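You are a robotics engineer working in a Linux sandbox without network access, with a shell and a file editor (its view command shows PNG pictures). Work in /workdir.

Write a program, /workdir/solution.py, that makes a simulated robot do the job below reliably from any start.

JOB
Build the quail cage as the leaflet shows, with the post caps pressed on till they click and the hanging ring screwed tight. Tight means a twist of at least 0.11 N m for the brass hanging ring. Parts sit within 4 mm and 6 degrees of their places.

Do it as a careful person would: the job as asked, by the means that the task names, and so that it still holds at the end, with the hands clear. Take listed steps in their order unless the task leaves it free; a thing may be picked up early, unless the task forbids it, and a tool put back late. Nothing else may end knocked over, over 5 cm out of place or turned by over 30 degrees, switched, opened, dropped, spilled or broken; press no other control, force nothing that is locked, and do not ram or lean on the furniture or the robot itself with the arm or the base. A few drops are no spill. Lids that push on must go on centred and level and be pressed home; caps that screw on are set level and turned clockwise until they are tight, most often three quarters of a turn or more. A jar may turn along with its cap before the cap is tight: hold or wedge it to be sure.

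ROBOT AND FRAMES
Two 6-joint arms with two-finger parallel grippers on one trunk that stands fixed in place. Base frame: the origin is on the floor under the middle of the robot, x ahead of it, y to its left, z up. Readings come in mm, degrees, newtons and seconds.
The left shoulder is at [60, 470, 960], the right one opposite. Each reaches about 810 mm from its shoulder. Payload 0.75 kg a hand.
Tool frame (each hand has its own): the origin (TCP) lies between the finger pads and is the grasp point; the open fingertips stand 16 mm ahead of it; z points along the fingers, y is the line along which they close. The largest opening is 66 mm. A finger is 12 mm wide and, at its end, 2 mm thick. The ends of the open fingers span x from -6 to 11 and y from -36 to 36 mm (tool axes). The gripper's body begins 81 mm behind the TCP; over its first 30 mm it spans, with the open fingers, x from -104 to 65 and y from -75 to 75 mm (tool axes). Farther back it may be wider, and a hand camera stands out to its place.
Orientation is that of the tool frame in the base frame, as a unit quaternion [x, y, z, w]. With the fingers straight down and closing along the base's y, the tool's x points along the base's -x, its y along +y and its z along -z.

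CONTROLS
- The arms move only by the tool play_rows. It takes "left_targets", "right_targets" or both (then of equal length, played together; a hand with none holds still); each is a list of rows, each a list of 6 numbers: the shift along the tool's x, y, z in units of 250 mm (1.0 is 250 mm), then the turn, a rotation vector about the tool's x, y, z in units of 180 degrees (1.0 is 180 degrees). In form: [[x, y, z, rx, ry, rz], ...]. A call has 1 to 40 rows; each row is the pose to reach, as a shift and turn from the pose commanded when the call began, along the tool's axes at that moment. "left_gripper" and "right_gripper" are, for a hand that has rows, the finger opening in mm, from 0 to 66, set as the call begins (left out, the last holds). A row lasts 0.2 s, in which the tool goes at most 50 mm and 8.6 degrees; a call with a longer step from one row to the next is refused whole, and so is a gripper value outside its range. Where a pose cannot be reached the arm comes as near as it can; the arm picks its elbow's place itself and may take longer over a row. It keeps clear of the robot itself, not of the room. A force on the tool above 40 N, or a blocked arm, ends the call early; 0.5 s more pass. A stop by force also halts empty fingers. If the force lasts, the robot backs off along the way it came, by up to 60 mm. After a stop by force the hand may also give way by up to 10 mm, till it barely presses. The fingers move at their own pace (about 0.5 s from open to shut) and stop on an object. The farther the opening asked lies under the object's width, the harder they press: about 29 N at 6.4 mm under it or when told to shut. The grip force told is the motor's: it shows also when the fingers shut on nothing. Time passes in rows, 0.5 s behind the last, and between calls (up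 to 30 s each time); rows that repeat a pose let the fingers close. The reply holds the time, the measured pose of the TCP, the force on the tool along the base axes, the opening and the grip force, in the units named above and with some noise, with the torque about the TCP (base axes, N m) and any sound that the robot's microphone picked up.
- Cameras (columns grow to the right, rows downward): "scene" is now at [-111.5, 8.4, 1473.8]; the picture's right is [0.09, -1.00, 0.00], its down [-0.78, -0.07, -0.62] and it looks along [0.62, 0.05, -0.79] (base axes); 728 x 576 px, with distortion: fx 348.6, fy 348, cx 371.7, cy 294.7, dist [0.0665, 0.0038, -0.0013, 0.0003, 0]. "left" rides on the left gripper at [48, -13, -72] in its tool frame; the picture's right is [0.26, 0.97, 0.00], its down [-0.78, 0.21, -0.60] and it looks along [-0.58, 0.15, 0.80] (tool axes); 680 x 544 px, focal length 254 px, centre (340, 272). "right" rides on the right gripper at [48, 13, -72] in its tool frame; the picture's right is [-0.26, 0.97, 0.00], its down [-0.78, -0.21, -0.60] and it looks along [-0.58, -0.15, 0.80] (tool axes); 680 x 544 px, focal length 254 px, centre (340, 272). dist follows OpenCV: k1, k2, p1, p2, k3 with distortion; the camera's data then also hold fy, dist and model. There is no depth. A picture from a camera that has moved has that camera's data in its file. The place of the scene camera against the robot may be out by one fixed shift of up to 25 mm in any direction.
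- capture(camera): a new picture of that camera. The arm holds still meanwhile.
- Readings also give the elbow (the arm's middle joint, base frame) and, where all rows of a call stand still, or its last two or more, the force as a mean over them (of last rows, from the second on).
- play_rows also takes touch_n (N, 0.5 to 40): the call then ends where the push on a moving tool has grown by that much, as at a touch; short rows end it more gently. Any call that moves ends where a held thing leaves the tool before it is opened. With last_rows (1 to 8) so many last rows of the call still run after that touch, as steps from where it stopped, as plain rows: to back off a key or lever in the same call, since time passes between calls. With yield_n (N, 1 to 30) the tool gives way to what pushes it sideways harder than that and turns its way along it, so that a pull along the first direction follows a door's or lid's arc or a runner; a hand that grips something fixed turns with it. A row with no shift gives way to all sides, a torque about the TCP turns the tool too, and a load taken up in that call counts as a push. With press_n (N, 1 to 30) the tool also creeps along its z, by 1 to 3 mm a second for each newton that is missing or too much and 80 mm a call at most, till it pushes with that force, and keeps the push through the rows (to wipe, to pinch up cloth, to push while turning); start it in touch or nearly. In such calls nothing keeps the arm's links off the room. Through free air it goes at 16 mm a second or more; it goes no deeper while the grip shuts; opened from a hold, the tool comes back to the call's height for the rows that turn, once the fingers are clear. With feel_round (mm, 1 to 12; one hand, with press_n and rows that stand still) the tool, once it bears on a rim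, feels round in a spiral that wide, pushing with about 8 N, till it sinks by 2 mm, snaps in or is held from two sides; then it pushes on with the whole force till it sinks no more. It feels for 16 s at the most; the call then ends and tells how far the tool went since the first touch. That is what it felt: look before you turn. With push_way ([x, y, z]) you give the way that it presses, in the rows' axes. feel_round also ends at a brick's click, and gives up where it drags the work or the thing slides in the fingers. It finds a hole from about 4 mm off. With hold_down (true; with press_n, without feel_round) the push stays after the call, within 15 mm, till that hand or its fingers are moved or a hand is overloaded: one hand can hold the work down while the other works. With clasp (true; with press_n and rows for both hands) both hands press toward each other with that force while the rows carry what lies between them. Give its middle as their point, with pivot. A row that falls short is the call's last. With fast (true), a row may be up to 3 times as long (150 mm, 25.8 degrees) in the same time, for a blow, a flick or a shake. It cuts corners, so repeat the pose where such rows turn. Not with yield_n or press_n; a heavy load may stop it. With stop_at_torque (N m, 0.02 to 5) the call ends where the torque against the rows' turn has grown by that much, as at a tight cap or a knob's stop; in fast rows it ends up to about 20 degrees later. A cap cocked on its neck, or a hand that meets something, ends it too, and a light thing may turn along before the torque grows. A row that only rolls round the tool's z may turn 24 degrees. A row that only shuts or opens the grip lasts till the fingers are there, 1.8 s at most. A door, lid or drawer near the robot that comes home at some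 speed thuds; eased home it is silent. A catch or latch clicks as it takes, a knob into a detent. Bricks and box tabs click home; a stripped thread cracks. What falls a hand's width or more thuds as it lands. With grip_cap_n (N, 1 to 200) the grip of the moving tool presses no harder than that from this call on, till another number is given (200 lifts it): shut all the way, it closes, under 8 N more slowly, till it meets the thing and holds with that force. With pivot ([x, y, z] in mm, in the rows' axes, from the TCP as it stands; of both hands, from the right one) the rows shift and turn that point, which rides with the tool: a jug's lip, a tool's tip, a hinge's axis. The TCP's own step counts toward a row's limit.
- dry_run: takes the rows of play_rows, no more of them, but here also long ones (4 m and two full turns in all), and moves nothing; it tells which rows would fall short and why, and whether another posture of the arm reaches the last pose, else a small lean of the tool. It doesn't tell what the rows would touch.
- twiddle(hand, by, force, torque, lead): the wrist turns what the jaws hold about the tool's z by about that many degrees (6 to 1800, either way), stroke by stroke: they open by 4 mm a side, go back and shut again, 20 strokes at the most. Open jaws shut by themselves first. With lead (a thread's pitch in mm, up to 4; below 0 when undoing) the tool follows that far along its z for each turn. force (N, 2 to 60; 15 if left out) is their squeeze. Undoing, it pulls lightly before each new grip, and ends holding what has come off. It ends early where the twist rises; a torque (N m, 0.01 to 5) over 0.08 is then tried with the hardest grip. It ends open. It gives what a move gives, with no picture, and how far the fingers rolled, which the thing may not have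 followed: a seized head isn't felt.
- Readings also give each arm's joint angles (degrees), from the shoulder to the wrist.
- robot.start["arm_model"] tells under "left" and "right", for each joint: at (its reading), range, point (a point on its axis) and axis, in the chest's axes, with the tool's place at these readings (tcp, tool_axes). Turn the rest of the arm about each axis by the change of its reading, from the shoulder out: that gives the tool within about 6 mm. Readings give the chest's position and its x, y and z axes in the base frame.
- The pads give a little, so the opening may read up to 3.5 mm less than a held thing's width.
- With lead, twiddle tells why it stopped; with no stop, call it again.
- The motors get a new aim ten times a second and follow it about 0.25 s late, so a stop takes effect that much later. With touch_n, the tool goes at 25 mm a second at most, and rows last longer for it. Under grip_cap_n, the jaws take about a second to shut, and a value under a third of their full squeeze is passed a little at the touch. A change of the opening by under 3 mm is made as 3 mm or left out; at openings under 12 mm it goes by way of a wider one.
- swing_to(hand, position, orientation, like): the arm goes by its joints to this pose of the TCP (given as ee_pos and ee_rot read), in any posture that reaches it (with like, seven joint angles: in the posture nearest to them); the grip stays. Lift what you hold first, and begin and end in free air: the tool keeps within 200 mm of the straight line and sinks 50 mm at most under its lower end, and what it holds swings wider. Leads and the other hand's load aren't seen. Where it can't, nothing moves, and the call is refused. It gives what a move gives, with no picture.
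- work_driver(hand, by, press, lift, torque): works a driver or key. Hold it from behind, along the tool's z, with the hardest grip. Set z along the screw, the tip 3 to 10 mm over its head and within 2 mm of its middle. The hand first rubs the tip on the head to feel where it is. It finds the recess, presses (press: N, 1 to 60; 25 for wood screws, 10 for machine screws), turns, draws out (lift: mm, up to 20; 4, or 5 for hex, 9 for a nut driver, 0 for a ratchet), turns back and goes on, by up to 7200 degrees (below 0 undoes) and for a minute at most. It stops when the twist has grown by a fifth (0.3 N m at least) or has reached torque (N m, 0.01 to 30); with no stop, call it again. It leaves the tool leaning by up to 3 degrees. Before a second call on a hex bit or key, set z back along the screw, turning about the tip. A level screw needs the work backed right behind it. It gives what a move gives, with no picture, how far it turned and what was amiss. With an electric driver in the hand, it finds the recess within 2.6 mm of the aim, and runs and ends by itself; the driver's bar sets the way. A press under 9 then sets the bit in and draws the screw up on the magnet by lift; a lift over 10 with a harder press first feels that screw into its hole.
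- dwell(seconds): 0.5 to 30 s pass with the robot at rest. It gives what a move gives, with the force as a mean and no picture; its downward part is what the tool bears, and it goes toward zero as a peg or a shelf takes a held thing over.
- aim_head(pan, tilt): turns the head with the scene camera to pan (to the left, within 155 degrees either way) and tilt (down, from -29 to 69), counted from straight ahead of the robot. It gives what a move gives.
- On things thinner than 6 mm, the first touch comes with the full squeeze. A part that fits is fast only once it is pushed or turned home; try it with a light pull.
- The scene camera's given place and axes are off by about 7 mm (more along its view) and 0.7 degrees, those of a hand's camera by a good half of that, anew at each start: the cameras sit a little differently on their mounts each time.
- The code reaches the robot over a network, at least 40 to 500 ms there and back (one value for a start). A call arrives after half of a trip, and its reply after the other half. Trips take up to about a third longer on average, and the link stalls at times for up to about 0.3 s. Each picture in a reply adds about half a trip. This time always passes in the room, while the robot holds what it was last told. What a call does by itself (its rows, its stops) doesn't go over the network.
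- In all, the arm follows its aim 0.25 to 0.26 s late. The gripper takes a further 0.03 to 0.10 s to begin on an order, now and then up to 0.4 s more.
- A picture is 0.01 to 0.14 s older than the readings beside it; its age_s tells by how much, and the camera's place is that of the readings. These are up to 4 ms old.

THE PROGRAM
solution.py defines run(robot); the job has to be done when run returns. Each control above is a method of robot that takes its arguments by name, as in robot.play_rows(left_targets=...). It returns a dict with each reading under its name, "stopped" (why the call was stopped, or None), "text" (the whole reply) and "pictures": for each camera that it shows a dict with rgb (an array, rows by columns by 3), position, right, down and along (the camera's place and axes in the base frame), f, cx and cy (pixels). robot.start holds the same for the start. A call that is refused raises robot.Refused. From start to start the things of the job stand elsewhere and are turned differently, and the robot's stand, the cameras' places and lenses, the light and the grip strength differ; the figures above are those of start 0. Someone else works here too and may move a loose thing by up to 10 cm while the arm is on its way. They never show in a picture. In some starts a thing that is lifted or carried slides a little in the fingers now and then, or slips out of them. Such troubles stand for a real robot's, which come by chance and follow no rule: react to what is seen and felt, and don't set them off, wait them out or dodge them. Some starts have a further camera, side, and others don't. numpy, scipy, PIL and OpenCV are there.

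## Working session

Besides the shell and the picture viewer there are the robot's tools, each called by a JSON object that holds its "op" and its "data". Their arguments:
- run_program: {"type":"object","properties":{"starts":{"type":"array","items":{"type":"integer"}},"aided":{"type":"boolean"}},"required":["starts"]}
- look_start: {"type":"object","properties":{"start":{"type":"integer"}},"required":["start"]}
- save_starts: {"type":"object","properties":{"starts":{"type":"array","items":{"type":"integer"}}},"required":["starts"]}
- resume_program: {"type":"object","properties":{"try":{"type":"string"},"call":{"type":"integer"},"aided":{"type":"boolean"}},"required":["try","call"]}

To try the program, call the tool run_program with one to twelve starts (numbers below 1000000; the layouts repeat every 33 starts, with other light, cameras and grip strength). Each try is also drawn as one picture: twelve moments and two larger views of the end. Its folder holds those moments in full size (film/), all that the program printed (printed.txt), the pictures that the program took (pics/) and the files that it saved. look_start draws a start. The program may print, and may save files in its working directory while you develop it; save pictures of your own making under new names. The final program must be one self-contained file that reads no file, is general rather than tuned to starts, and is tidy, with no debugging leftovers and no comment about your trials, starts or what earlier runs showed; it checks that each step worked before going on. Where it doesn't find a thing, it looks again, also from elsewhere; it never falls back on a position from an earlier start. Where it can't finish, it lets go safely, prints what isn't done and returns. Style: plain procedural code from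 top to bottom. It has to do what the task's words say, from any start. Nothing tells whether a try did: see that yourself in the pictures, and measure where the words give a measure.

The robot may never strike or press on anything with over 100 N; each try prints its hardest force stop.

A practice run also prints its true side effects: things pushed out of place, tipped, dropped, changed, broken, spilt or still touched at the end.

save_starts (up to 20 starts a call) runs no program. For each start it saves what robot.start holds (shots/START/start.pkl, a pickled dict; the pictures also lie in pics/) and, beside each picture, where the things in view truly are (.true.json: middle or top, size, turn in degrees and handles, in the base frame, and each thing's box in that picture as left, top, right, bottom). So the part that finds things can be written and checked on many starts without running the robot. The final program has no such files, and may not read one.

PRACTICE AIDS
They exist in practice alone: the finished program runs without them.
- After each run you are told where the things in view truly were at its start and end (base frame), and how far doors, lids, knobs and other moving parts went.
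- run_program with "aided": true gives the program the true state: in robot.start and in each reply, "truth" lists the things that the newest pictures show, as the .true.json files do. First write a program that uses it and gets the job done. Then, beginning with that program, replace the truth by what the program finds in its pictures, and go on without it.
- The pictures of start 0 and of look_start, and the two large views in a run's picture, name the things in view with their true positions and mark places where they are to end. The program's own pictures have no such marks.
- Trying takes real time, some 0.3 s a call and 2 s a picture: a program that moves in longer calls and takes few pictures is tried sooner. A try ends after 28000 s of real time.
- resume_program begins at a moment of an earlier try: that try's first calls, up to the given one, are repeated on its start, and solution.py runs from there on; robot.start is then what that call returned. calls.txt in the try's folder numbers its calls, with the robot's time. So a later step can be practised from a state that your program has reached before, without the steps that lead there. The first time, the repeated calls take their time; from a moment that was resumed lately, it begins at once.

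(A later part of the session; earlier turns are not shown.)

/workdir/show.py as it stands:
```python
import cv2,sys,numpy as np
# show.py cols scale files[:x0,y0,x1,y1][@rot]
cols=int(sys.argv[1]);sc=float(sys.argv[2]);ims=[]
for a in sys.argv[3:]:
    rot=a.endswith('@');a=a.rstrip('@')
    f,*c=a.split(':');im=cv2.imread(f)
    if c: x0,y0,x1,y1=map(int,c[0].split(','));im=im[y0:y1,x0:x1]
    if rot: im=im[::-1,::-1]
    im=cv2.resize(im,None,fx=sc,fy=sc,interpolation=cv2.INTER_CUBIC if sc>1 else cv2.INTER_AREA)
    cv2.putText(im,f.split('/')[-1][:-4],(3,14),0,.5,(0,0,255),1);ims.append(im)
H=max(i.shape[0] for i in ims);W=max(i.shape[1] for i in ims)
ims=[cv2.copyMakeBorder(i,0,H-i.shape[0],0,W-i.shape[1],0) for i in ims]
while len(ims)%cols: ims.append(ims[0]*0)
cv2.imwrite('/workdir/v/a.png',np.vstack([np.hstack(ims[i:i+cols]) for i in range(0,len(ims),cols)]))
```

```bash
cd /workdir; ls runs/023_start15 | grep -v "^o_\|^st_\|^ck_" ; ls runs/023_start15/film; python3 show.py 2 0.7 runs/023_start15/o_0919.jpg runs/023_start15/o_0920.jpg runs/023_start15/o_0941.jpg runs/023_start15/o_0944.jpg
```

```text
calls.txt
film
film.png
log.pkl
log.txt
pics
printed.txt
solution.py
00_0s.png
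01_59s.png
02_118s.png
03_192s.png
04_309s.png
05_482s.png
06_660s.png
07_860s.png
08_1062s.png
09_1310s.png
10_1615s.png
11_1963s.png
```

View /workdir/v/a.png

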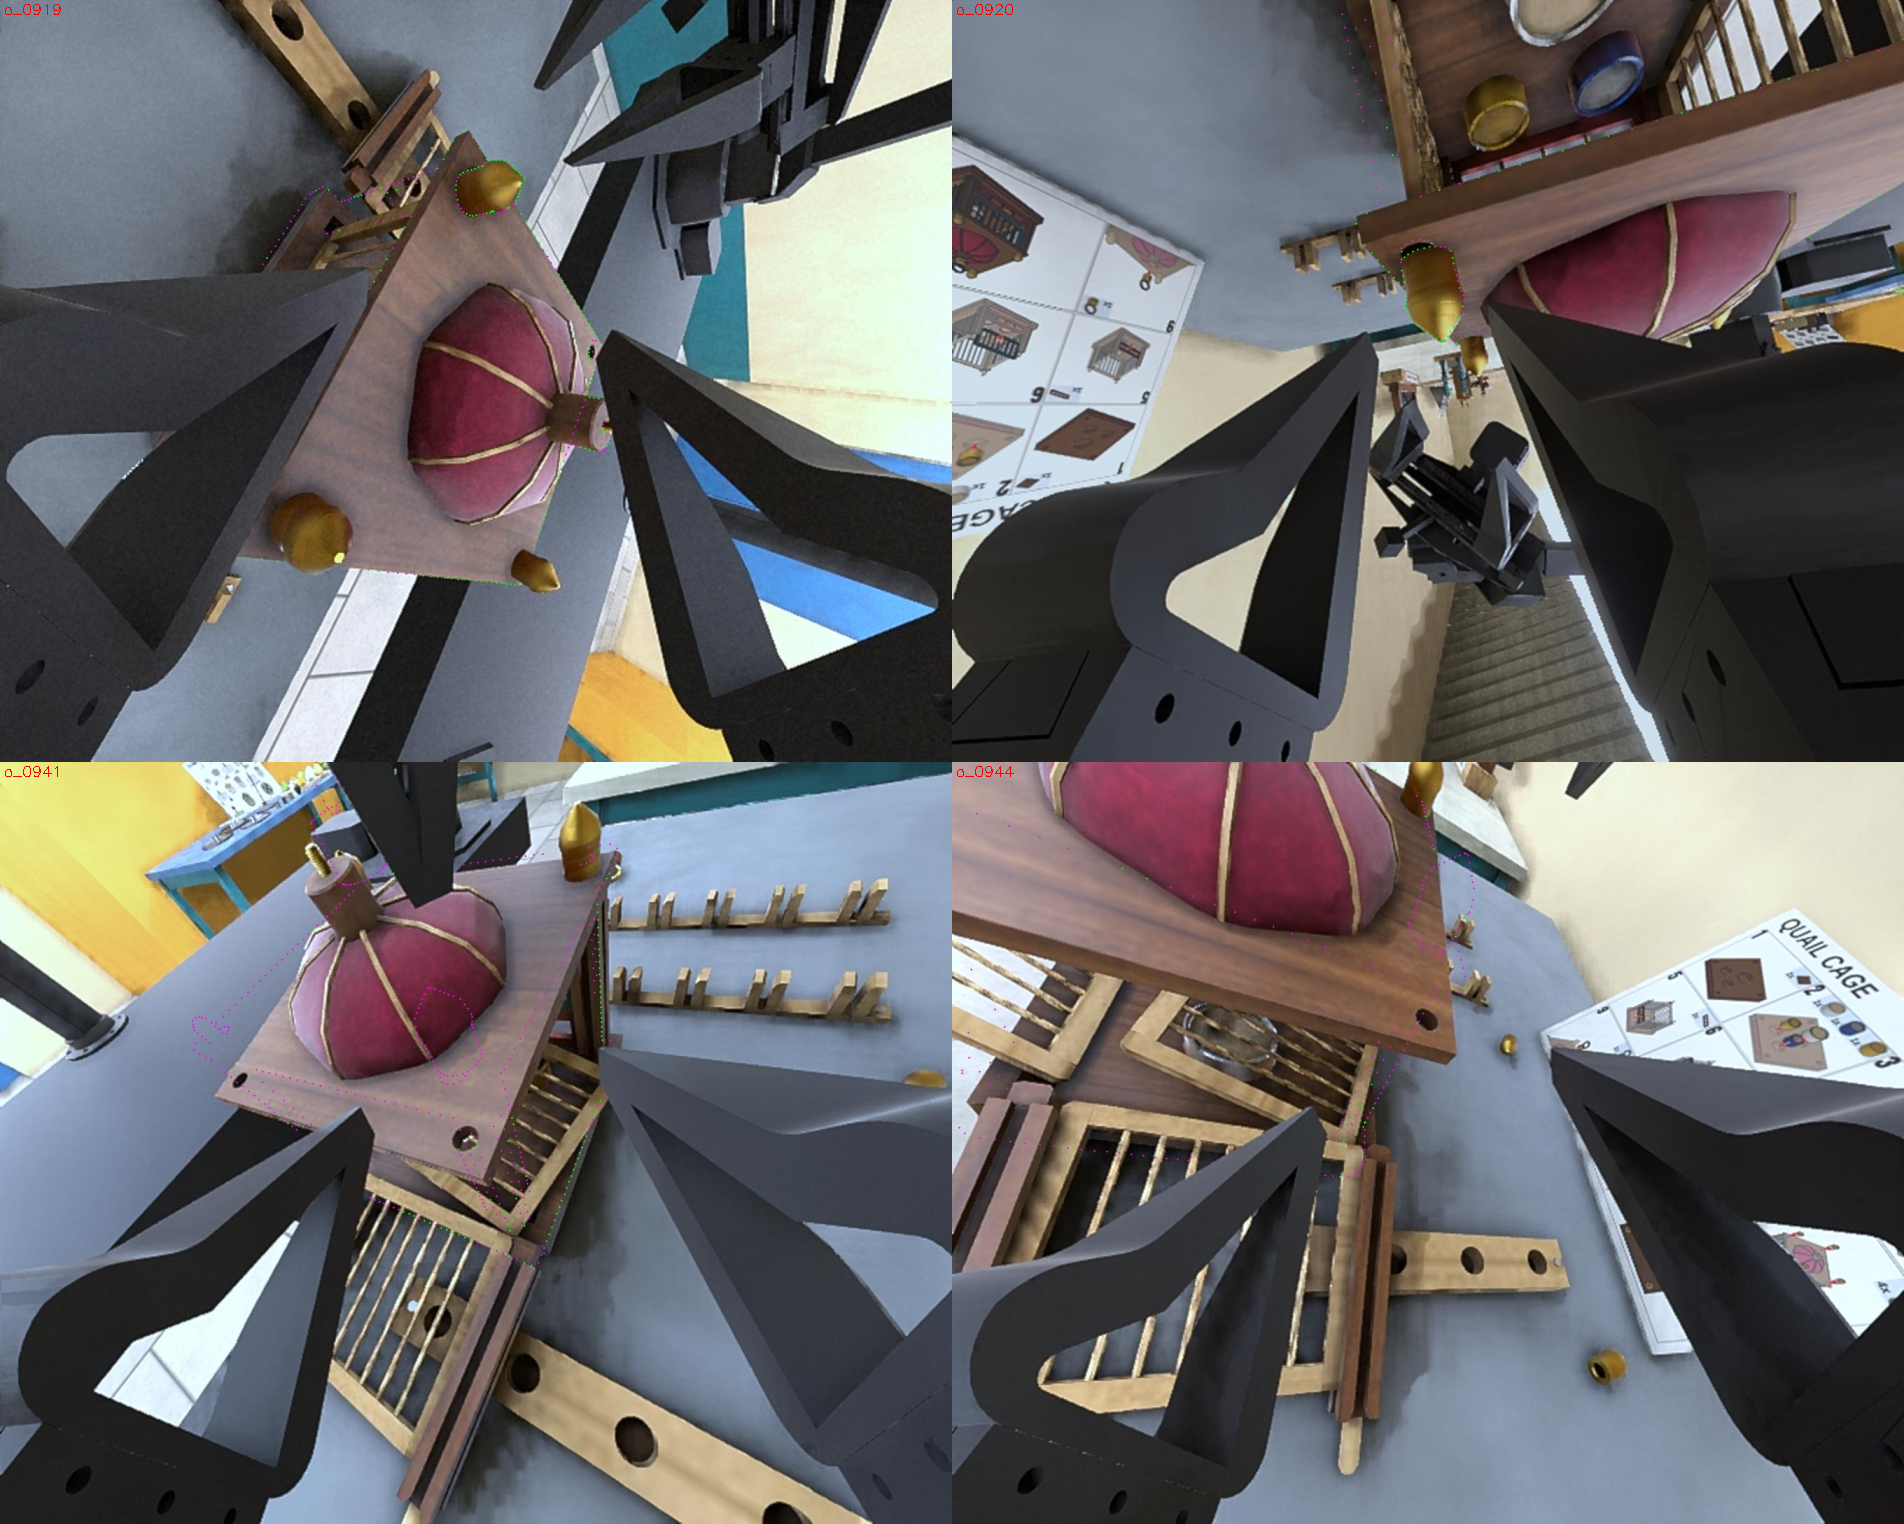

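```bash
cd /workdir; grep -h "PRINT\|STOPPED\|SOUND\|MOVED" runs/023_start15/log.txt | cut -c1-170 | head -12; python3 dev/lg.py 023_start15 670 790 | cut -c1-200 | grep -v "try slid"
```

```text
[92 186s] MOVED cage floor [547.0, 87.0, 748.0] 141.0 [549.0, 85.0, 748.0] 150.0
[93 188s] MOVED cage floor [549.0, 85.0, 748.0] 150.0 [524.0, 93.0, 748.0] 169.0
[103 205s] MOVED cage floor [524.0, 93.0, 748.0] 170.0 [483.0, 102.0, 748.0] 176.0
[105 208s] MOVED cage floor [483.0, 102.0, 748.0] 176.0 [433.0, 100.0, 748.0] 179.0
[107 211s] MOVED cage floor [433.0, 100.0, 748.0] 179.0 [380.0, 95.0, 748.0] 180.0
[109 214s] MOVED cage floor [380.0, 95.0, 748.0] 180.0 [342.0, 88.0, 748.0] -179.0
[829 1363s] SOUND ['heard: snap']
[877 1445s] SOUND ['heard: snap']
[934 1550s] STOPPED play_rows stopped in row 5 (left hand): the force on the tool passed its limit at 40 N (the readings are from after the stop); the commanded pose is n
[935 1552s] MOVED teal cage door [336.0, 170.0, 855.0] -177.0 [336.0, 158.0, 855.0] -178.0
[935 1552s] MOVED domed cage roof [341.0, 84.0, 944.0] -177.0 [338.0, 62.0, 933.0] -178.0
[935 1552s] SOUND ['heard: thud, thud']
670 rl dish=89 blue=95 yellow=100 p0=83 p1=83 p2=10 f=41 door=91 p 0:[0.3 -0. 0.1 -0. 2.7 0.7] door:[2.3 -0.4 0.6 -0.5 0.1 0.4] | F[-2.9 5.1] door[-1.8 0.5 0.6]t0/0.5
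670 sits door True [2.1 0.8]
670 CK place_roof
672 l dish=100 blue=73 yellow=99 p0=98 p1=56 p2=27 p3=25 f=53 dish:[-1.6 0. -0. -0. -0. -0.2] p 1:[-1.1 0.1 0.1 2.5 -2.7 0.1] p 2:[-1.8 -0.4 -0. -0. -0. -0.2] p 3:[-1.8 0.3 -0. -0. 0. -0.2] | F[-4.4 5
675 r dish=100 blue=65 yellow=92 p0=85 p1=25 p2=22 p3=46 f=24 | F[-4.2 4.8] post 1[-3.8 -1.9 -0.9]t0/3.9
679 l dish=100 blue=71 yellow=89 p0=49 p1=54 p2=26 p3=20 f=15 | F[-4.6 5.2] post 1[-4.1 -1.3 -1.5]t0/3.7
683 r dish=96 blue=61 yellow=94 p0=70 p1=28 p2=40 p3=15 f=47 | F[-4.6 5.5] post 1[-4.1 -1.3 -1.5]t0/3.8
683 pegs_fit False 3[2.7 3.2] 2[-3.4 7.4] 0[7.2 2.3] 1[-9.3 -5.6]
685 presser post 1 left 0
687 rl dish=100 blue=68 p0=71 p1=71 p2=32 p3=32 f=44 p 1:[3.5 -0.3 -0.2 -1.9 1.6 -0.5] p 3:[-0.2 1.6 -0.2 0. -0. -0.3] | F[-4.4 6.6]
690 fingers 0 8.7 33.0
694 presser post 2 left 10
696 rl dish=100 blue=66 yellow=98 p0=69 p1=59 p2=33 p3=21 f=33 p 2:[1.7 0.8 -0.6 0.2 0. 0.7] p 3:[1.8 -1.4 -0.6 0.2 -0. 0.7] | F[-3.7 6.3] post 1[-0.4 0.6 -3.3]t0/0.4
701 fingers 0 0.0 25.2
704 presser post 0 left 0
706 rl dish=99 blue=67 yellow=89 p0=63 p1=67 p2=48 p3=25 f=39 p 2:[0.1 -0.4 -0.3 -5.4 -4.8 0.3] | F[-3.4 6. ] post 1[-0.1 0.8 -3.4]t0/0.4
708 fingers 0 8.5 32.9
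713 l dish=100 blue=75 yellow=86 p0=70 p1=58 p2=64 p3=35 f=48 dish:[2.4 1.7 -0.1 0. 0. 0.4] blue:[1.9 1.4 -0.1 0. 0. 0.4] yellow:[1.9 1.9 -0.1 0. 0. 0.4] p 0:[1.7 2.5 -0.1 0.4 -0.1 0.9] p 1:[1.7 0.5 0
714 r dish=100 blue=57 yellow=99 p0=69 p1=61 p2=22 p3=43 f=26 dish:[-3. -1.2 -0.1 -0.3 0.3 -0.5] blue:[-2.4 -0.9 -0.2 -0.3 0.3 -0.5] yellow:[-2.4 -1.5 -0.6 -0.2 0.3 -0.5] p 0:[-2. -1.8 -1.2 -0.2 0.4 -
716 l dish=100 blue=81 yellow=100 p0=72 p1=81 p2=30 p3=44 f=57 | F[-4.3 6.5] post 0[-0.3 0. -2.7]t0/0.2
718 r dish=100 blue=73 yellow=99 p0=60 p1=38 p2=20 p3=33 f=29 | F[-4. 6.6] post 0[-0.5 0.1 -2.7]t0/0.2
718 pegs_fit False 3[4.1 3.3] 2[-5.3 25.4] 0[-0.1 0.9] 1[-0.6 -0.6]
720 presser post 2 left 10
722 rl dish=53 yellow=81 p2=25 f=82 | F[-3.7 6.5] post 0[-0.7 0.3 -2.6]t0/0.1
727 fingers 0 0.0 26.2
731 l dish=100 blue=74 yellow=98 p0=52 p1=46 p2=54 p3=45 f=42 p 2:[-1.1 0. 0.1 -3.9 -0.6 -2.2] p 3:[-1.3 0.4 -0.2 -5.4 5.7 -2.3] | F[-4.9 6.7]
734 r dish=100 blue=76 yellow=96 p0=53 p1=79 p2=7 p3=19 f=19 | F[-3.6 6.3]
737 l dish=100 blue=66 yellow=96 p0=88 p1=79 p2=16 p3=19 f=32 | F[-3.5 6.3]
739 r dish=99 blue=73 yellow=98 p0=68 p1=64 p2=16 p3=30 f=30 | F[-4.1 6.4]
739 pegs_fit False 3[21. 18.4] 2[-0.8 13.4] 0[-0.3 1.] 1[-1. -0.2]
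740 presser post 3 right 0
742 lr dish=98 blue=76 yellow=93 p0=91 p1=85 p2=17 p3=56 f=33 p 3:[-1.1 2.4 21.8 -0.3 -0.4 -2.5] | F[-4.1 6.3]
744 fingers 0 0.0 25.7
750 r roof=80 | roof[-3.2 5.8 0.6]t0/0.2
752 r roof=72 | roof[-3.8 5.2 0.6]t0/0.2
758 fingers 0 25.4 33.4
760 r roof=70 | roof[-4.4 4.3 1.2]t0/0.5
764 lr dish=85 yellow=83 p0=68 p1=83 p3=32 f=41 roof=87 | F[-4.2 5.5] roof[-0.8 0.4 2.3]t0/0.5
767 lr p0=78 p1=91 p3=43 f=43 roof=85 | F[-4.2 5.1] roof[-0.5 0.7 2.7]t1/0.7
776 lowered to 9.7
778 lr p0=70 p1=94 p3=36 f=61 roof=74 | F[-4.9 4.4] post 0[ 1.9 -2.8 -3.2]t2/1.0 roof[-0.3 2.3 1.5]t1/0.8
781 lowered to 2.0
781 go_on 2.0
786 lr p0=80 p1=72 p2=29 p3=29 f=44 roof=64 p 0:[-0.1 1. 0.9 -1.2 -1.6 0.] roof:[-0.5 1.7 1.9 1. -1.1 -0.4] | F[-4.6 5.3] roof[-0.1 1.8 1.9]t1/0.5
786 sits roof True [2.3 4.]
786 CK place_cap
```

```bash
cd /workdir; python3 dev/lg.py 023_start15 228 600 | cut -c1-190 | grep -v "try slid" | awk 'NR<=100'
```

```text
230 rl dish=98 blue=71 yellow=99 f=98 p0=97 | F[-4. 5.6] post 0[-0.7 1. -0.4]t0/0.1
230 sits post 0 True [0.3 1.2]
230 CK place_post
233 r p1=88 | post 1[-3.9 4.5 -0.6]t0/0.2
235 r p1=84 | post 1[-3.7 4.5 -0.6]t0/0.2
238 fingers 0 21.1 33.0
240 r p1=78 p 1:[1.4 -2.1 1.5 -0.9 0.7 -0.3] | post 1[-2. 4.5 0.9]t1/0.8
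244 lr dish=96 blue=54 yellow=96 p0=97 f=71 p1=80 p 1:[-2. 0.7 0.2 0.3 0.5 -0.1] | F[-4. 6.] post 1[-1.4 0.1 -0.1]t1/0.7
247 lr dish=98 blue=58 yellow=98 p0=95 f=72 p1=72 | F[-4.2 6. ] post 1[-0.8 0.6 0.2]t0/0.4
259 lowered to 1.1
264 lr dish=100 blue=70 yellow=88 p0=94 f=93 p1=82 p 1:[0.3 0.8 2.9 -0.2 0.1 -0.5] | F[-4.3 5.9] post 1[-0.1 1.8 1. ]t0/0.4
264 sits post 1 True [0.5 2.9]
264 CK place_post
268 r p2=91 p 2:[0.1 -1.7 0. -0. 0. 0.3] | post 2[-3.6 4.1 -0.7]t0/0.1
270 r p2=94 | post 2[-3.6 4.2 -0.7]t0/0.1
276 fingers 0 21.1 33.0
278 r p2=74 | post 2[-4. 3.8 0.2]t0/0.7
282 lr dish=98 blue=76 yellow=95 p0=92 p1=64 f=70 p2=85 p 2:[-1.7 2. 0.2 -0.9 0.2 0.2] | F[-4.4 6. ] post 2[-0.9 0.4 1. ]t0/0.5
285 lr dish=92 blue=76 yellow=89 p0=90 p1=73 f=70 p2=88 | F[-4.6 6. ] post 2[-0.7 -0.3 0.2]t0/0.5
299 lowered to 0.7
304 lr dish=95 blue=63 yellow=89 p0=93 p1=0 f=80 p2=86 | F[-4.7 5.7] post 2[-0.7 0.3 0.5]t0/0.3
304 sits post 2 True [0.5 1.5]
304 CK place_post
307 r p3=90 | post 3[-3.7 4.6 -0.6]t0/0.2
309 r p3=87 | post 3[-3.5 4.6 -0.6]t0/0.2
312 fingers 0 21.1 32.8
314 r p3=81 | post 3[-3.5 4.9 -0.3]t0/0.4
318 lr dish=94 blue=79 yellow=95 p0=93 p1=100 p2=100 f=100 p3=86 p 3:[1.6 0.7 0.6 0.1 -0.1 -0.4] | F[-4.8 6.4] post 3[0.3 0.1 0. ]t1/0.6
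321 lr dish=96 blue=77 yellow=93 p0=92 p1=100 p2=94 f=100 p3=87 | F[-4.4 6.4] post 3[-0.1 0.3 -0.2]t0/0.4
328 lowered to 11.6
333 lr dish=95 blue=85 yellow=92 p0=97 p1=100 p2=93 f=100 p3=87 | F[-4.5 6.4] post 3[0.2 0.5 0.3]t1/1.0
338 lowered to 11.8
346 lr dish=100 blue=81 yellow=94 p0=95 p1=89 p2=88 f=100 p3=96 | F[-4.2 6.4] post 3[ 0.2 0.6 -0.2]t1/1.1
354 lowered to 12.0
359 lr dish=98 blue=78 yellow=89 p0=95 p1=95 p2=88 f=98 p3=96 p 3:[-1.9 -0.8 -0.1 -0.3 1.1 0.3] | F[-3.9 5.8] post 3[-0.3 1. -0.7]t1/1.4
364 lowered to 11.0
371 lr dish=99 blue=80 yellow=96 p0=89 p2=100 f=100 p3=85 p 3:[-1.8 -0. 0.8 -0.1 1.3 -0.2] | F[-4.6 6.1] post 3[-0.2 0.1 0. ]t1/1.4
379 lowered to 0.5
384 lr dish=94 blue=73 yellow=98 p0=91 p2=96 f=100 p3=91 p 3:[-0.2 -0.1 2. -0.1 0. -0.6] | F[-4.6 6.1] post 3[-0.4 0.7 0.7]t0/0.3
384 sits post 3 True [0.2 2.]
384 CK place_wall left
388 l w0=89 | wall 0[-4.8 5.5 0.3]t0/0.0
390 l w0=84 | wall 0[-4.8 5.8 0.3]t0/0.0
393 fingers 0 2.6 32.8
395 l w0=81 | wall 0[-4.3 5.5 0.8]t0/1.1
398 rl dish=100 blue=86 yellow=98 p0=87 p1=96 p2=95 p3=68 f=45 w0=83 | F[-4.9 6.1] wall 0[-0.9 1. -0.6]t1/1.4
401 rl dish=100 blue=77 yellow=100 p0=88 p1=96 p2=99 p3=69 f=46 w0=89 | F[-4.9 6.3] wall 0[-0.6 1. -0.8]t0/0.5
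410 lowered to 128.7
412 rl dish=100 blue=74 yellow=99 p0=87 p1=96 p2=98 p3=70 f=44 w0=88 | F[-4.6 6.2] wall 0[-0.9 0.4 0.6]t0/0.2
419 lowered to 0.7
419 go_on 0.7
424 rl dish=100 blue=81 yellow=95 p0=62 p1=95 p2=95 p3=85 f=53 w0=92 w 0:[0.6 -1.7 0.5 0.1 0. -0.2] | F[-4.2 5.8] wall 0[-0.9 -2. 1. ]t0/0.1
424 sits wall 0 True [1.4 0.6]
424 CK place_wall back
428 l w1=95 | wall 1[-4.6 6.9 0.4]t0/0.2
430 l w1=95 | wall 1[-4.8 6.5 0.4]t0/0.3
433 fingers 0 2.3 32.8
435 l w1=97 | wall 1[-4.7 6. -0. ]t0/0.3
439 rl dish=99 yellow=93 p0=73 p2=93 p3=73 f=67 w1=83 w 1:[-2.3 2.2 0.9 -0.2 0.6 -0.4] | F[-4.7 6.8] wall 1[-0.5 0.4 0.4]t0/0.3
442 rl dish=100 yellow=100 p0=73 p1=77 p2=98 p3=79 f=57 w1=82 w 1:[-1.3 2.1 0.2 0. 0.8 -0.1] | F[-5.2 7. ] wall 1[-0.4 0.7 0.6]t0/0.9
451 lowered to 129.1
453 rl dish=100 yellow=100 p0=75 p1=80 p2=98 p3=83 f=58 w1=89 w 1:[-1. 2.1 -0.2 -0.2 -0.1 -0.2] | F[-5.3 7.4] wall 1[-1.1 0.2 0.4]t0/0.3
460 lowered to 7.0
460 go_on 7.0
465 rl dish=98 blue=71 yellow=100 p0=77 p1=85 p2=94 p3=51 f=55 w1=89 | F[-5.8 6.6] wall 1[0.8 0.4 1.7]t0/0.3
465 sits wall 1 True [0.4 1.4]
465 CK place_wall right
468 l w2=96 w 2:[1.6 -0.1 -0. -0. -0.1 -0.8] | wall 2[-3.1 5.3 0.4]t0/0.4
470 l w2=92 | wall 2[-3.5 5.4 0.4]t0/0.5
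473 fingers 0 2.5 33.2
475 l w2=96 | wall 2[-4.4 4.6 0.8]t0/0.8
479 rl dish=96 blue=71 yellow=95 p0=88 p1=78 p2=65 p3=69 f=72 w2=96 yellow:[0.2 -1.6 -0. 0. -0. -0.2] p 0:[0.4 -1.7 -0.2 -1.1 -0.1 -0.2] p 2:[-0. -1.7 0. -0.1 0.1 0.1] w 2:[-1.1 -2.5 2.6 -0.
482 rl dish=100 blue=76 yellow=99 p0=87 p1=85 p2=60 p3=75 f=75 w2=89 | F[-5.6 4.8] wall 2[-0.5 1. 1.3]t0/0.0
491 lowered to 129.2
493 rl dish=95 blue=68 yellow=100 p0=98 p1=85 p2=55 p3=68 f=83 w2=86 w 2:[-3.5 0.3 6.2 0.9 4.1 -0.4] | F[-5.7 4.6] wall 2[ 1.8 -0.1 7.8]t0/4.0
493 go_on 140.0
498 rl dish=95 blue=70 p0=82 p1=83 p2=63 p3=62 f=80 w2=93 w 2:[-2. 0.5 0.5 0.2 1.4 -0.5] | F[-5.4 4.4] wall 2[ 2.1 -0.3 7.6]t4/1.8
505 lowered to 129.1
507 rl dish=95 blue=67 p0=95 p1=87 p2=61 p3=68 f=93 w2=86 w 2:[-1.7 -0.1 1.3 -0.3 0. -0.1] | F[-5.4 4.5] wall 2[ 2.7 -0.1 7.9]t5/0.2
525 lowered to 12.6
525 go_on 12.6
530 rl dish=100 blue=83 yellow=93 p0=96 p1=67 p2=27 p3=37 f=71 w2=28 dish:[-0.7 -2.4 0. -0. -0. 1.5] blue:[-2.5 -3.4 0. -0. 0. 1.4] yellow:[-2.6 -1.6 -0. -0. -0. 1.5] p 0:[-3.5 -0.5 0.1 -0.3
535 rl dish=92 blue=71 yellow=81 p0=96 p1=69 p3=53 f=73 w2=35 | F[-6.1 5.3] post 2[-2. 24.6 -4.1]t17/0.5 post 3[-1.9 25.8 -3.5]t17/0.5 wall 2[11.2 1. 0.5]t0/0.0
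539 rl dish=95 blue=66 yellow=100 p0=100 p1=32 p2=7 p3=34 f=91 w2=88 w 2:[-5. -0.4 -1.7 -3.5 -2.9 -3.4] | F[-5.2 5.1] post 2[-1.9 23.8 -4.1]t16/0.5 post 3[-1.7 24.6 -3.5]t16/0.5 wall 2[ 2. 5
539 sits wall 2 False [12.5 6.5]
543 l dish=95 blue=57 yellow=87 p0=100 p3=38 f=60 w2=60 w 2:[1.6 -3.3 1.9 1. 0.2 -4.7] | F[-5.5 5.2] post 2[-2.9 22.8 -4.1]t16/0.5 post 3[-1.7 24.7 -3.5]t16/0.5 wall 2[4.4 0.9 0.6]t0/3.6
545 l dish=91 blue=70 yellow=88 p3=26 f=54 w2=46 | F[-5.8 5.4] post 2[-3.1 22.5 -4.1]t16/0.5 post 3[-2. 24.9 -3.5]t16/0.5 wall 2[4.6 1.3 0.4]t0/3.6
551 fingers 0 2.5 33.6
553 l w2=92 w 2:[-2.6 0.7 0. 1.6 0.7 0.8] | wall 2[-5.6 6.2 -0.1]t2/1.8
556 rl dish=85 blue=65 yellow=98 p0=83 p1=15 p2=31 p3=34 f=33 w2=94 blue:[-1.6 1.2 -0. 0. 0. 0.1] yellow:[-1.6 1.3 -0. 0. -0. 0.1] p 0:[-1.7 1.4 -0. 0.3 -0.3 0.3] p 1:[-1.7 1.1 0. 0. 0. 0.1]
561 rl dish=100 blue=61 yellow=100 p0=89 p1=47 p2=33 p3=13 f=63 w2=91 dish:[2.6 0.4 -0. -0. -0. -0.2] blue:[2.8 0.5 -0. 0. 0. -0.2] yellow:[2.8 0.3 -0. 0. -0. -0.2] p 0:[3. 0.2 -0.1 -0. -0. 
564 rl dish=100 blue=67 yellow=100 p0=87 p1=26 p2=9 p3=17 f=72 w2=93 | F[-3. 6.2] post 1[ 9.9 -9.3 -4. ]t10/0.1 wall 2[-1.4 0.6 -0.7]t1/0.3
568 rl dish=100 blue=61 yellow=98 p0=86 p1=24 p2=52 p3=53 f=47 w2=100 p 2:[0.4 -0.5 -0. -2.1 -0. -0.] | F[-2.7 5.5] post 1[ 9.7 -9.4 -4. ]t10/0.1 wall 2[-1.4 0.3 -0.1]t1/0.2
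575 lowered to 128.9
577 rl dish=100 blue=62 yellow=99 p0=90 p1=31 p2=29 p3=38 f=48 w2=100 | F[-2.6 5.3] post 1[ 9.3 -9.8 -4. ]t10/0.1 wall 2[-2. 1. 0.3]t1/0.3
581 rl dish=94 blue=61 yellow=100 p0=88 p1=61 p2=47 p3=12 f=56 w2=100 | F[-2.2 5.3] post 1[ 8.3 -10.6 -4. ]t10/0.8 wall 2[-1.1 1.8 -0.1]t0/0.2
589 lowered to 0.1
589 go_on 0.1
594 rl dish=100 blue=82 yellow=100 p0=97 p1=95 p2=31 p3=24 f=58 w2=98 p 3:[-1.6 1.5 -0. 0. -0. -0.5] w 2:[-0.3 1.6 -0.2 -0.2 -0. -0.6] | F[-3.1 6.2] wall 2[-0.4 6.4 0.3]t0/0.2
594 sits wall 2 True [0.7 0.5]
```

```bash
cd /workdir; python3 dev/lg.py 023_start15 481 530 m | cut -c1-210 | sed 's/dish.*yellow=[0-9]* //' ; python3 show.py 2 0.7 runs/023_start15/o_0492.jpg runs/023_start15/o_0493.jpg runs/023_start15/o_0506.jpg runs/023_start15/o_0507.jpg
```

```text
482 try slid wall 2 [-0.1 -0. -0.2 0.2 0.1 0.1]
482 try slid wall 2 [-0.1 0.6 -7.7 0.6 0.1 0.1]
482 rl p0=87 p1=85 p2=60 p3=75 f=75 w2=89 | F[-5.6 4.8] wall 2[-0.5 1. 1.3]t0/0.0
483 l [250.5 91.3 1032.8] err [0.5 -0.1 -0.1 0.3 -0.1 -0.1] F [1.3, -3.5, 5.0] 
484 l [250.5 91.3 1032.8] err [-0.1 0.2 -1.9 0.1 0.1 0.2] F [7.3, -14.0, 4.5] 
485 l [250.5 91.3 1032.8] err [-0.6 0.5 -1. 0.1 0.2 -0.] F [1.1, -2.0, -4.3] 
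486 l [250.5 91.3 1032.8] err [-0.5 0.4 -0.4 -0. 0.1 -0.] F [1.5, -1.9, -4.4] 
487 l [250.5 91.3 1028.9] err [0.7 0.4 0.1 -0. -0.2 -0.] F [3.3, -3.4, 6.2] 
488 l [250.5 91.3 1025.4] err [0. 0. 0.6 -0. -0.2 -0.1] F [2.4, -2.1, 5.5] c
489 l [250.5 91.3 1021.9] err [-0.2 0.4 0.9 0. -0.1 -0.1] F [1.1, -1.5, 5.9] c
490 l [250.5 91.3 1018.4] err [0.2 -0.1 1.1 -0.1 -0.2 -0.1] F [1.1, -3.9, 5.6] c
491 l [250.5 91.3 1015.9] err [0. 0.3 1.1 -0.1 -0.2 -0.1] F [2.0, -3.3, 5.1] c
491 lowered to 129.2
493 try slid wall 2 [-0.5 -0. 7.9 -0. -0.4 0.2]
493 rl p0=98 p1=85 p2=55 p3=68 f=83 w2=86 w 2:[-3.5 0.3 6.2 0.9 4.1 -0.4] | F[-5.7 4.6] wall 2[ 1.8 -0.1 7.8]t0/4.0
493 go_on 140.0
494 l [248.4 92.4 1034.] err [1.3 -0.5 -0.6 -0.1 0.2 0.2] F [-1.5, 1.7, -8.4] c
495 anchor left [-0. 0.21 -0.01 -0. -0.01 0.]
496 l [242.9 93.7 1029.5] err [0.2 -0.2 -1.4 0.1 0.3 -0.1] F [6.7, -14.4, 4.4] 
498 try slid wall 2 [-0.4 0.5 -0.5 0.4 1.4 -0.4]
498 rl dish=95 blue=70 p0=82 p1=83 p2=63 p3=62 f=80 w2=93 w 2:[-2. 0.5 0.5 0.2 1.4 -0.5] | F[-5.4 4.4] wall 2[ 2.1 -0.3 7.6]t4/1.8
499 l [240.5 94.2 1027.8] err [0.5 0.2 0.3 0.1 -0.1 0.1] F [5.5, -13.2, 4.5] 
500 l [240.5 94.2 1027.8] err [-0.5 -0.3 0.2 0. -0.1 0.] F [5.4, -12.1, 3.9] 
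501 l [240.5 94.2 1024.3] err [-0.6 -0.4 -0.1 -0.2 0. 0.3] F [0.8, -3.2, 5.9] 
502 l [240.5 94.2 1020.8] err [-0.4 -0.3 -0.4 -0.3 0.2 0.2] F [1.8, -3.4, 5.9] c
503 l [240.5 94.2 1017.3] err [-0.3 0. 0.4 0. -0. -0.3] F [0.2, -1.9, 5.7] c
504 l [240.5 94.2 1013.8] err [0.1 0.1 0.4 0.1 0.1 -0.1] F [0.5, -3.0, 6.0] c
505 l [240.5 94.2 1011.3] err [-0.2 -0.1 0.6 0.1 0.1 0.1] F [1.5, -2.6, 6.0] c
505 lowered to 129.1
507 try slid wall 2 [0.1 -0.5 0.6 -0. -0.1 -0.]
507 rl dish=95 blue=67 p0=95 p1=87 p2=61 p3=68 f=93 w2=86 w 2:[-1.7 -0.1 1.3 -0.3 0. -0.1] | F[-5.4 4.5] wall 2[ 2.7 -0.1 7.9]t5/0.2
508 l [241. 94.2 1009.1] err [-0.3 -0.7 2.5 -0.2 -0.2 -0.2] F [0.2, -3.0, 8.7] c
509 l [241. 94.2 989.1] err [-0.5 -1.4 7.2 -1. -0.2 -0.1] F [0.4, -4.7, 15.8] c
510 l [241. 94.2 985.6] err [-0.4 0.1 4.7 -0.5 0.1 0.1] F [-0.4, 0.4, 9.9] c
511 l [241. 94.2 982.1] err [-0.9 -0. 4.7 -0.5 -0. -0.1] F [-0.4, -0.1, 9.7] c
512 l [241. 94.2 978.6] err [-1.1 -0.1 5.2 -0.5 -0. -0.2] F [0.8, 0.8, 11.0] c
513 l [241. 94.2 975.1] err [-0.4 0.7 4.8 -0.3 0.1 -0.1] F [-1.0, 1.2, 11.1] c
514 l [241. 94.2 971.6] err [0.3 1.3 4.7 -0. -0.2 -0.2] F [-0.4, 3.7, 9.4] c
515 l [241. 94.2 968.1] err [0.2 1. 5.4 -0.1 -0.3 -0.2] F [0.6, 2.5, 11.1] c
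516 l [241. 94.2 964.6] err [0.8 1.6 4.4 -0.4 0. 0.3] F [-0.2, 2.6, 10.9] c
517 l [241. 94.2 961.1] err [1.3 2. 3.7 -0.1 0. 0.3] F [0.8, 1.2, 10.1] c
518 l [241. 94.2 957.6] err [1.5 1.6 2.8 0.1 0. 0.3] F [1.5, 2.0, 8.9] c
519 l [241. 94.2 937.6] err [1.6 2.1 2.8 0.2 0. 0.4] F [1.6, 0.7, 8.4] c
520 l [241. 94.2 917.6] err [1.8 1.5 3.3 0. 0. 0.2] F [0.5, 0.9, 10.5] c
521 l [241. 94.2 914.1] err [1.5 0.6 4.9 -0.2 -0. 0.1] F [1.5, -1.0, 11.2] c
522 l [241. 94.2 910.6] err [1.1 0. 5.1 -0.3 -0.1 -0.] F [1.2, -1.1, 10.1] c
523 l [241. 94.2 907.1] err [0.3 -0.6 3.7 -0.2 0.1 0.1] F [1.4, -1.5, 9.4] c
524 l [241. 94.2 903.6] err [-0.1 -0.8 2.6 -0.2 0.2 0.2] F [0.1, -2.7, 8.5] c
525 l [241. 94.2 883.6] err [-0.4 -4.3 11.1 -1.3 -0.1 -0.] F [0.0, -4.2, 19.0] c
525 lowered to 12.6
525 go_on 12.6
526 fingers 19 18.5 0.1
527 l [235.6 94.9 929.8] err [0.1 -0. -0.6 -0.2 -0.1 0.] F [-0.4, 1.4, -8.1] c
528 anchor left [0.01 0.14 -0.08 0.1 0.04 0.]
530 try slid wall 2 [-0. 0. 0. -0. -0. -0.]
530 rl p0=96 p1=67 p2=27 p3=37 f=71 w2=28 dish:[-0.7 -2.4 0. -0. -0. 1.5] blue:[-2.5 -3.4 0. -0. 0. 1.4] yellow:[-2.6 -1.6 -0. -0. -0. 1.5] p 0:[-3.5 -0.5 0.1 -0.3 -0.1 1.] p 1:[-3.7 
```

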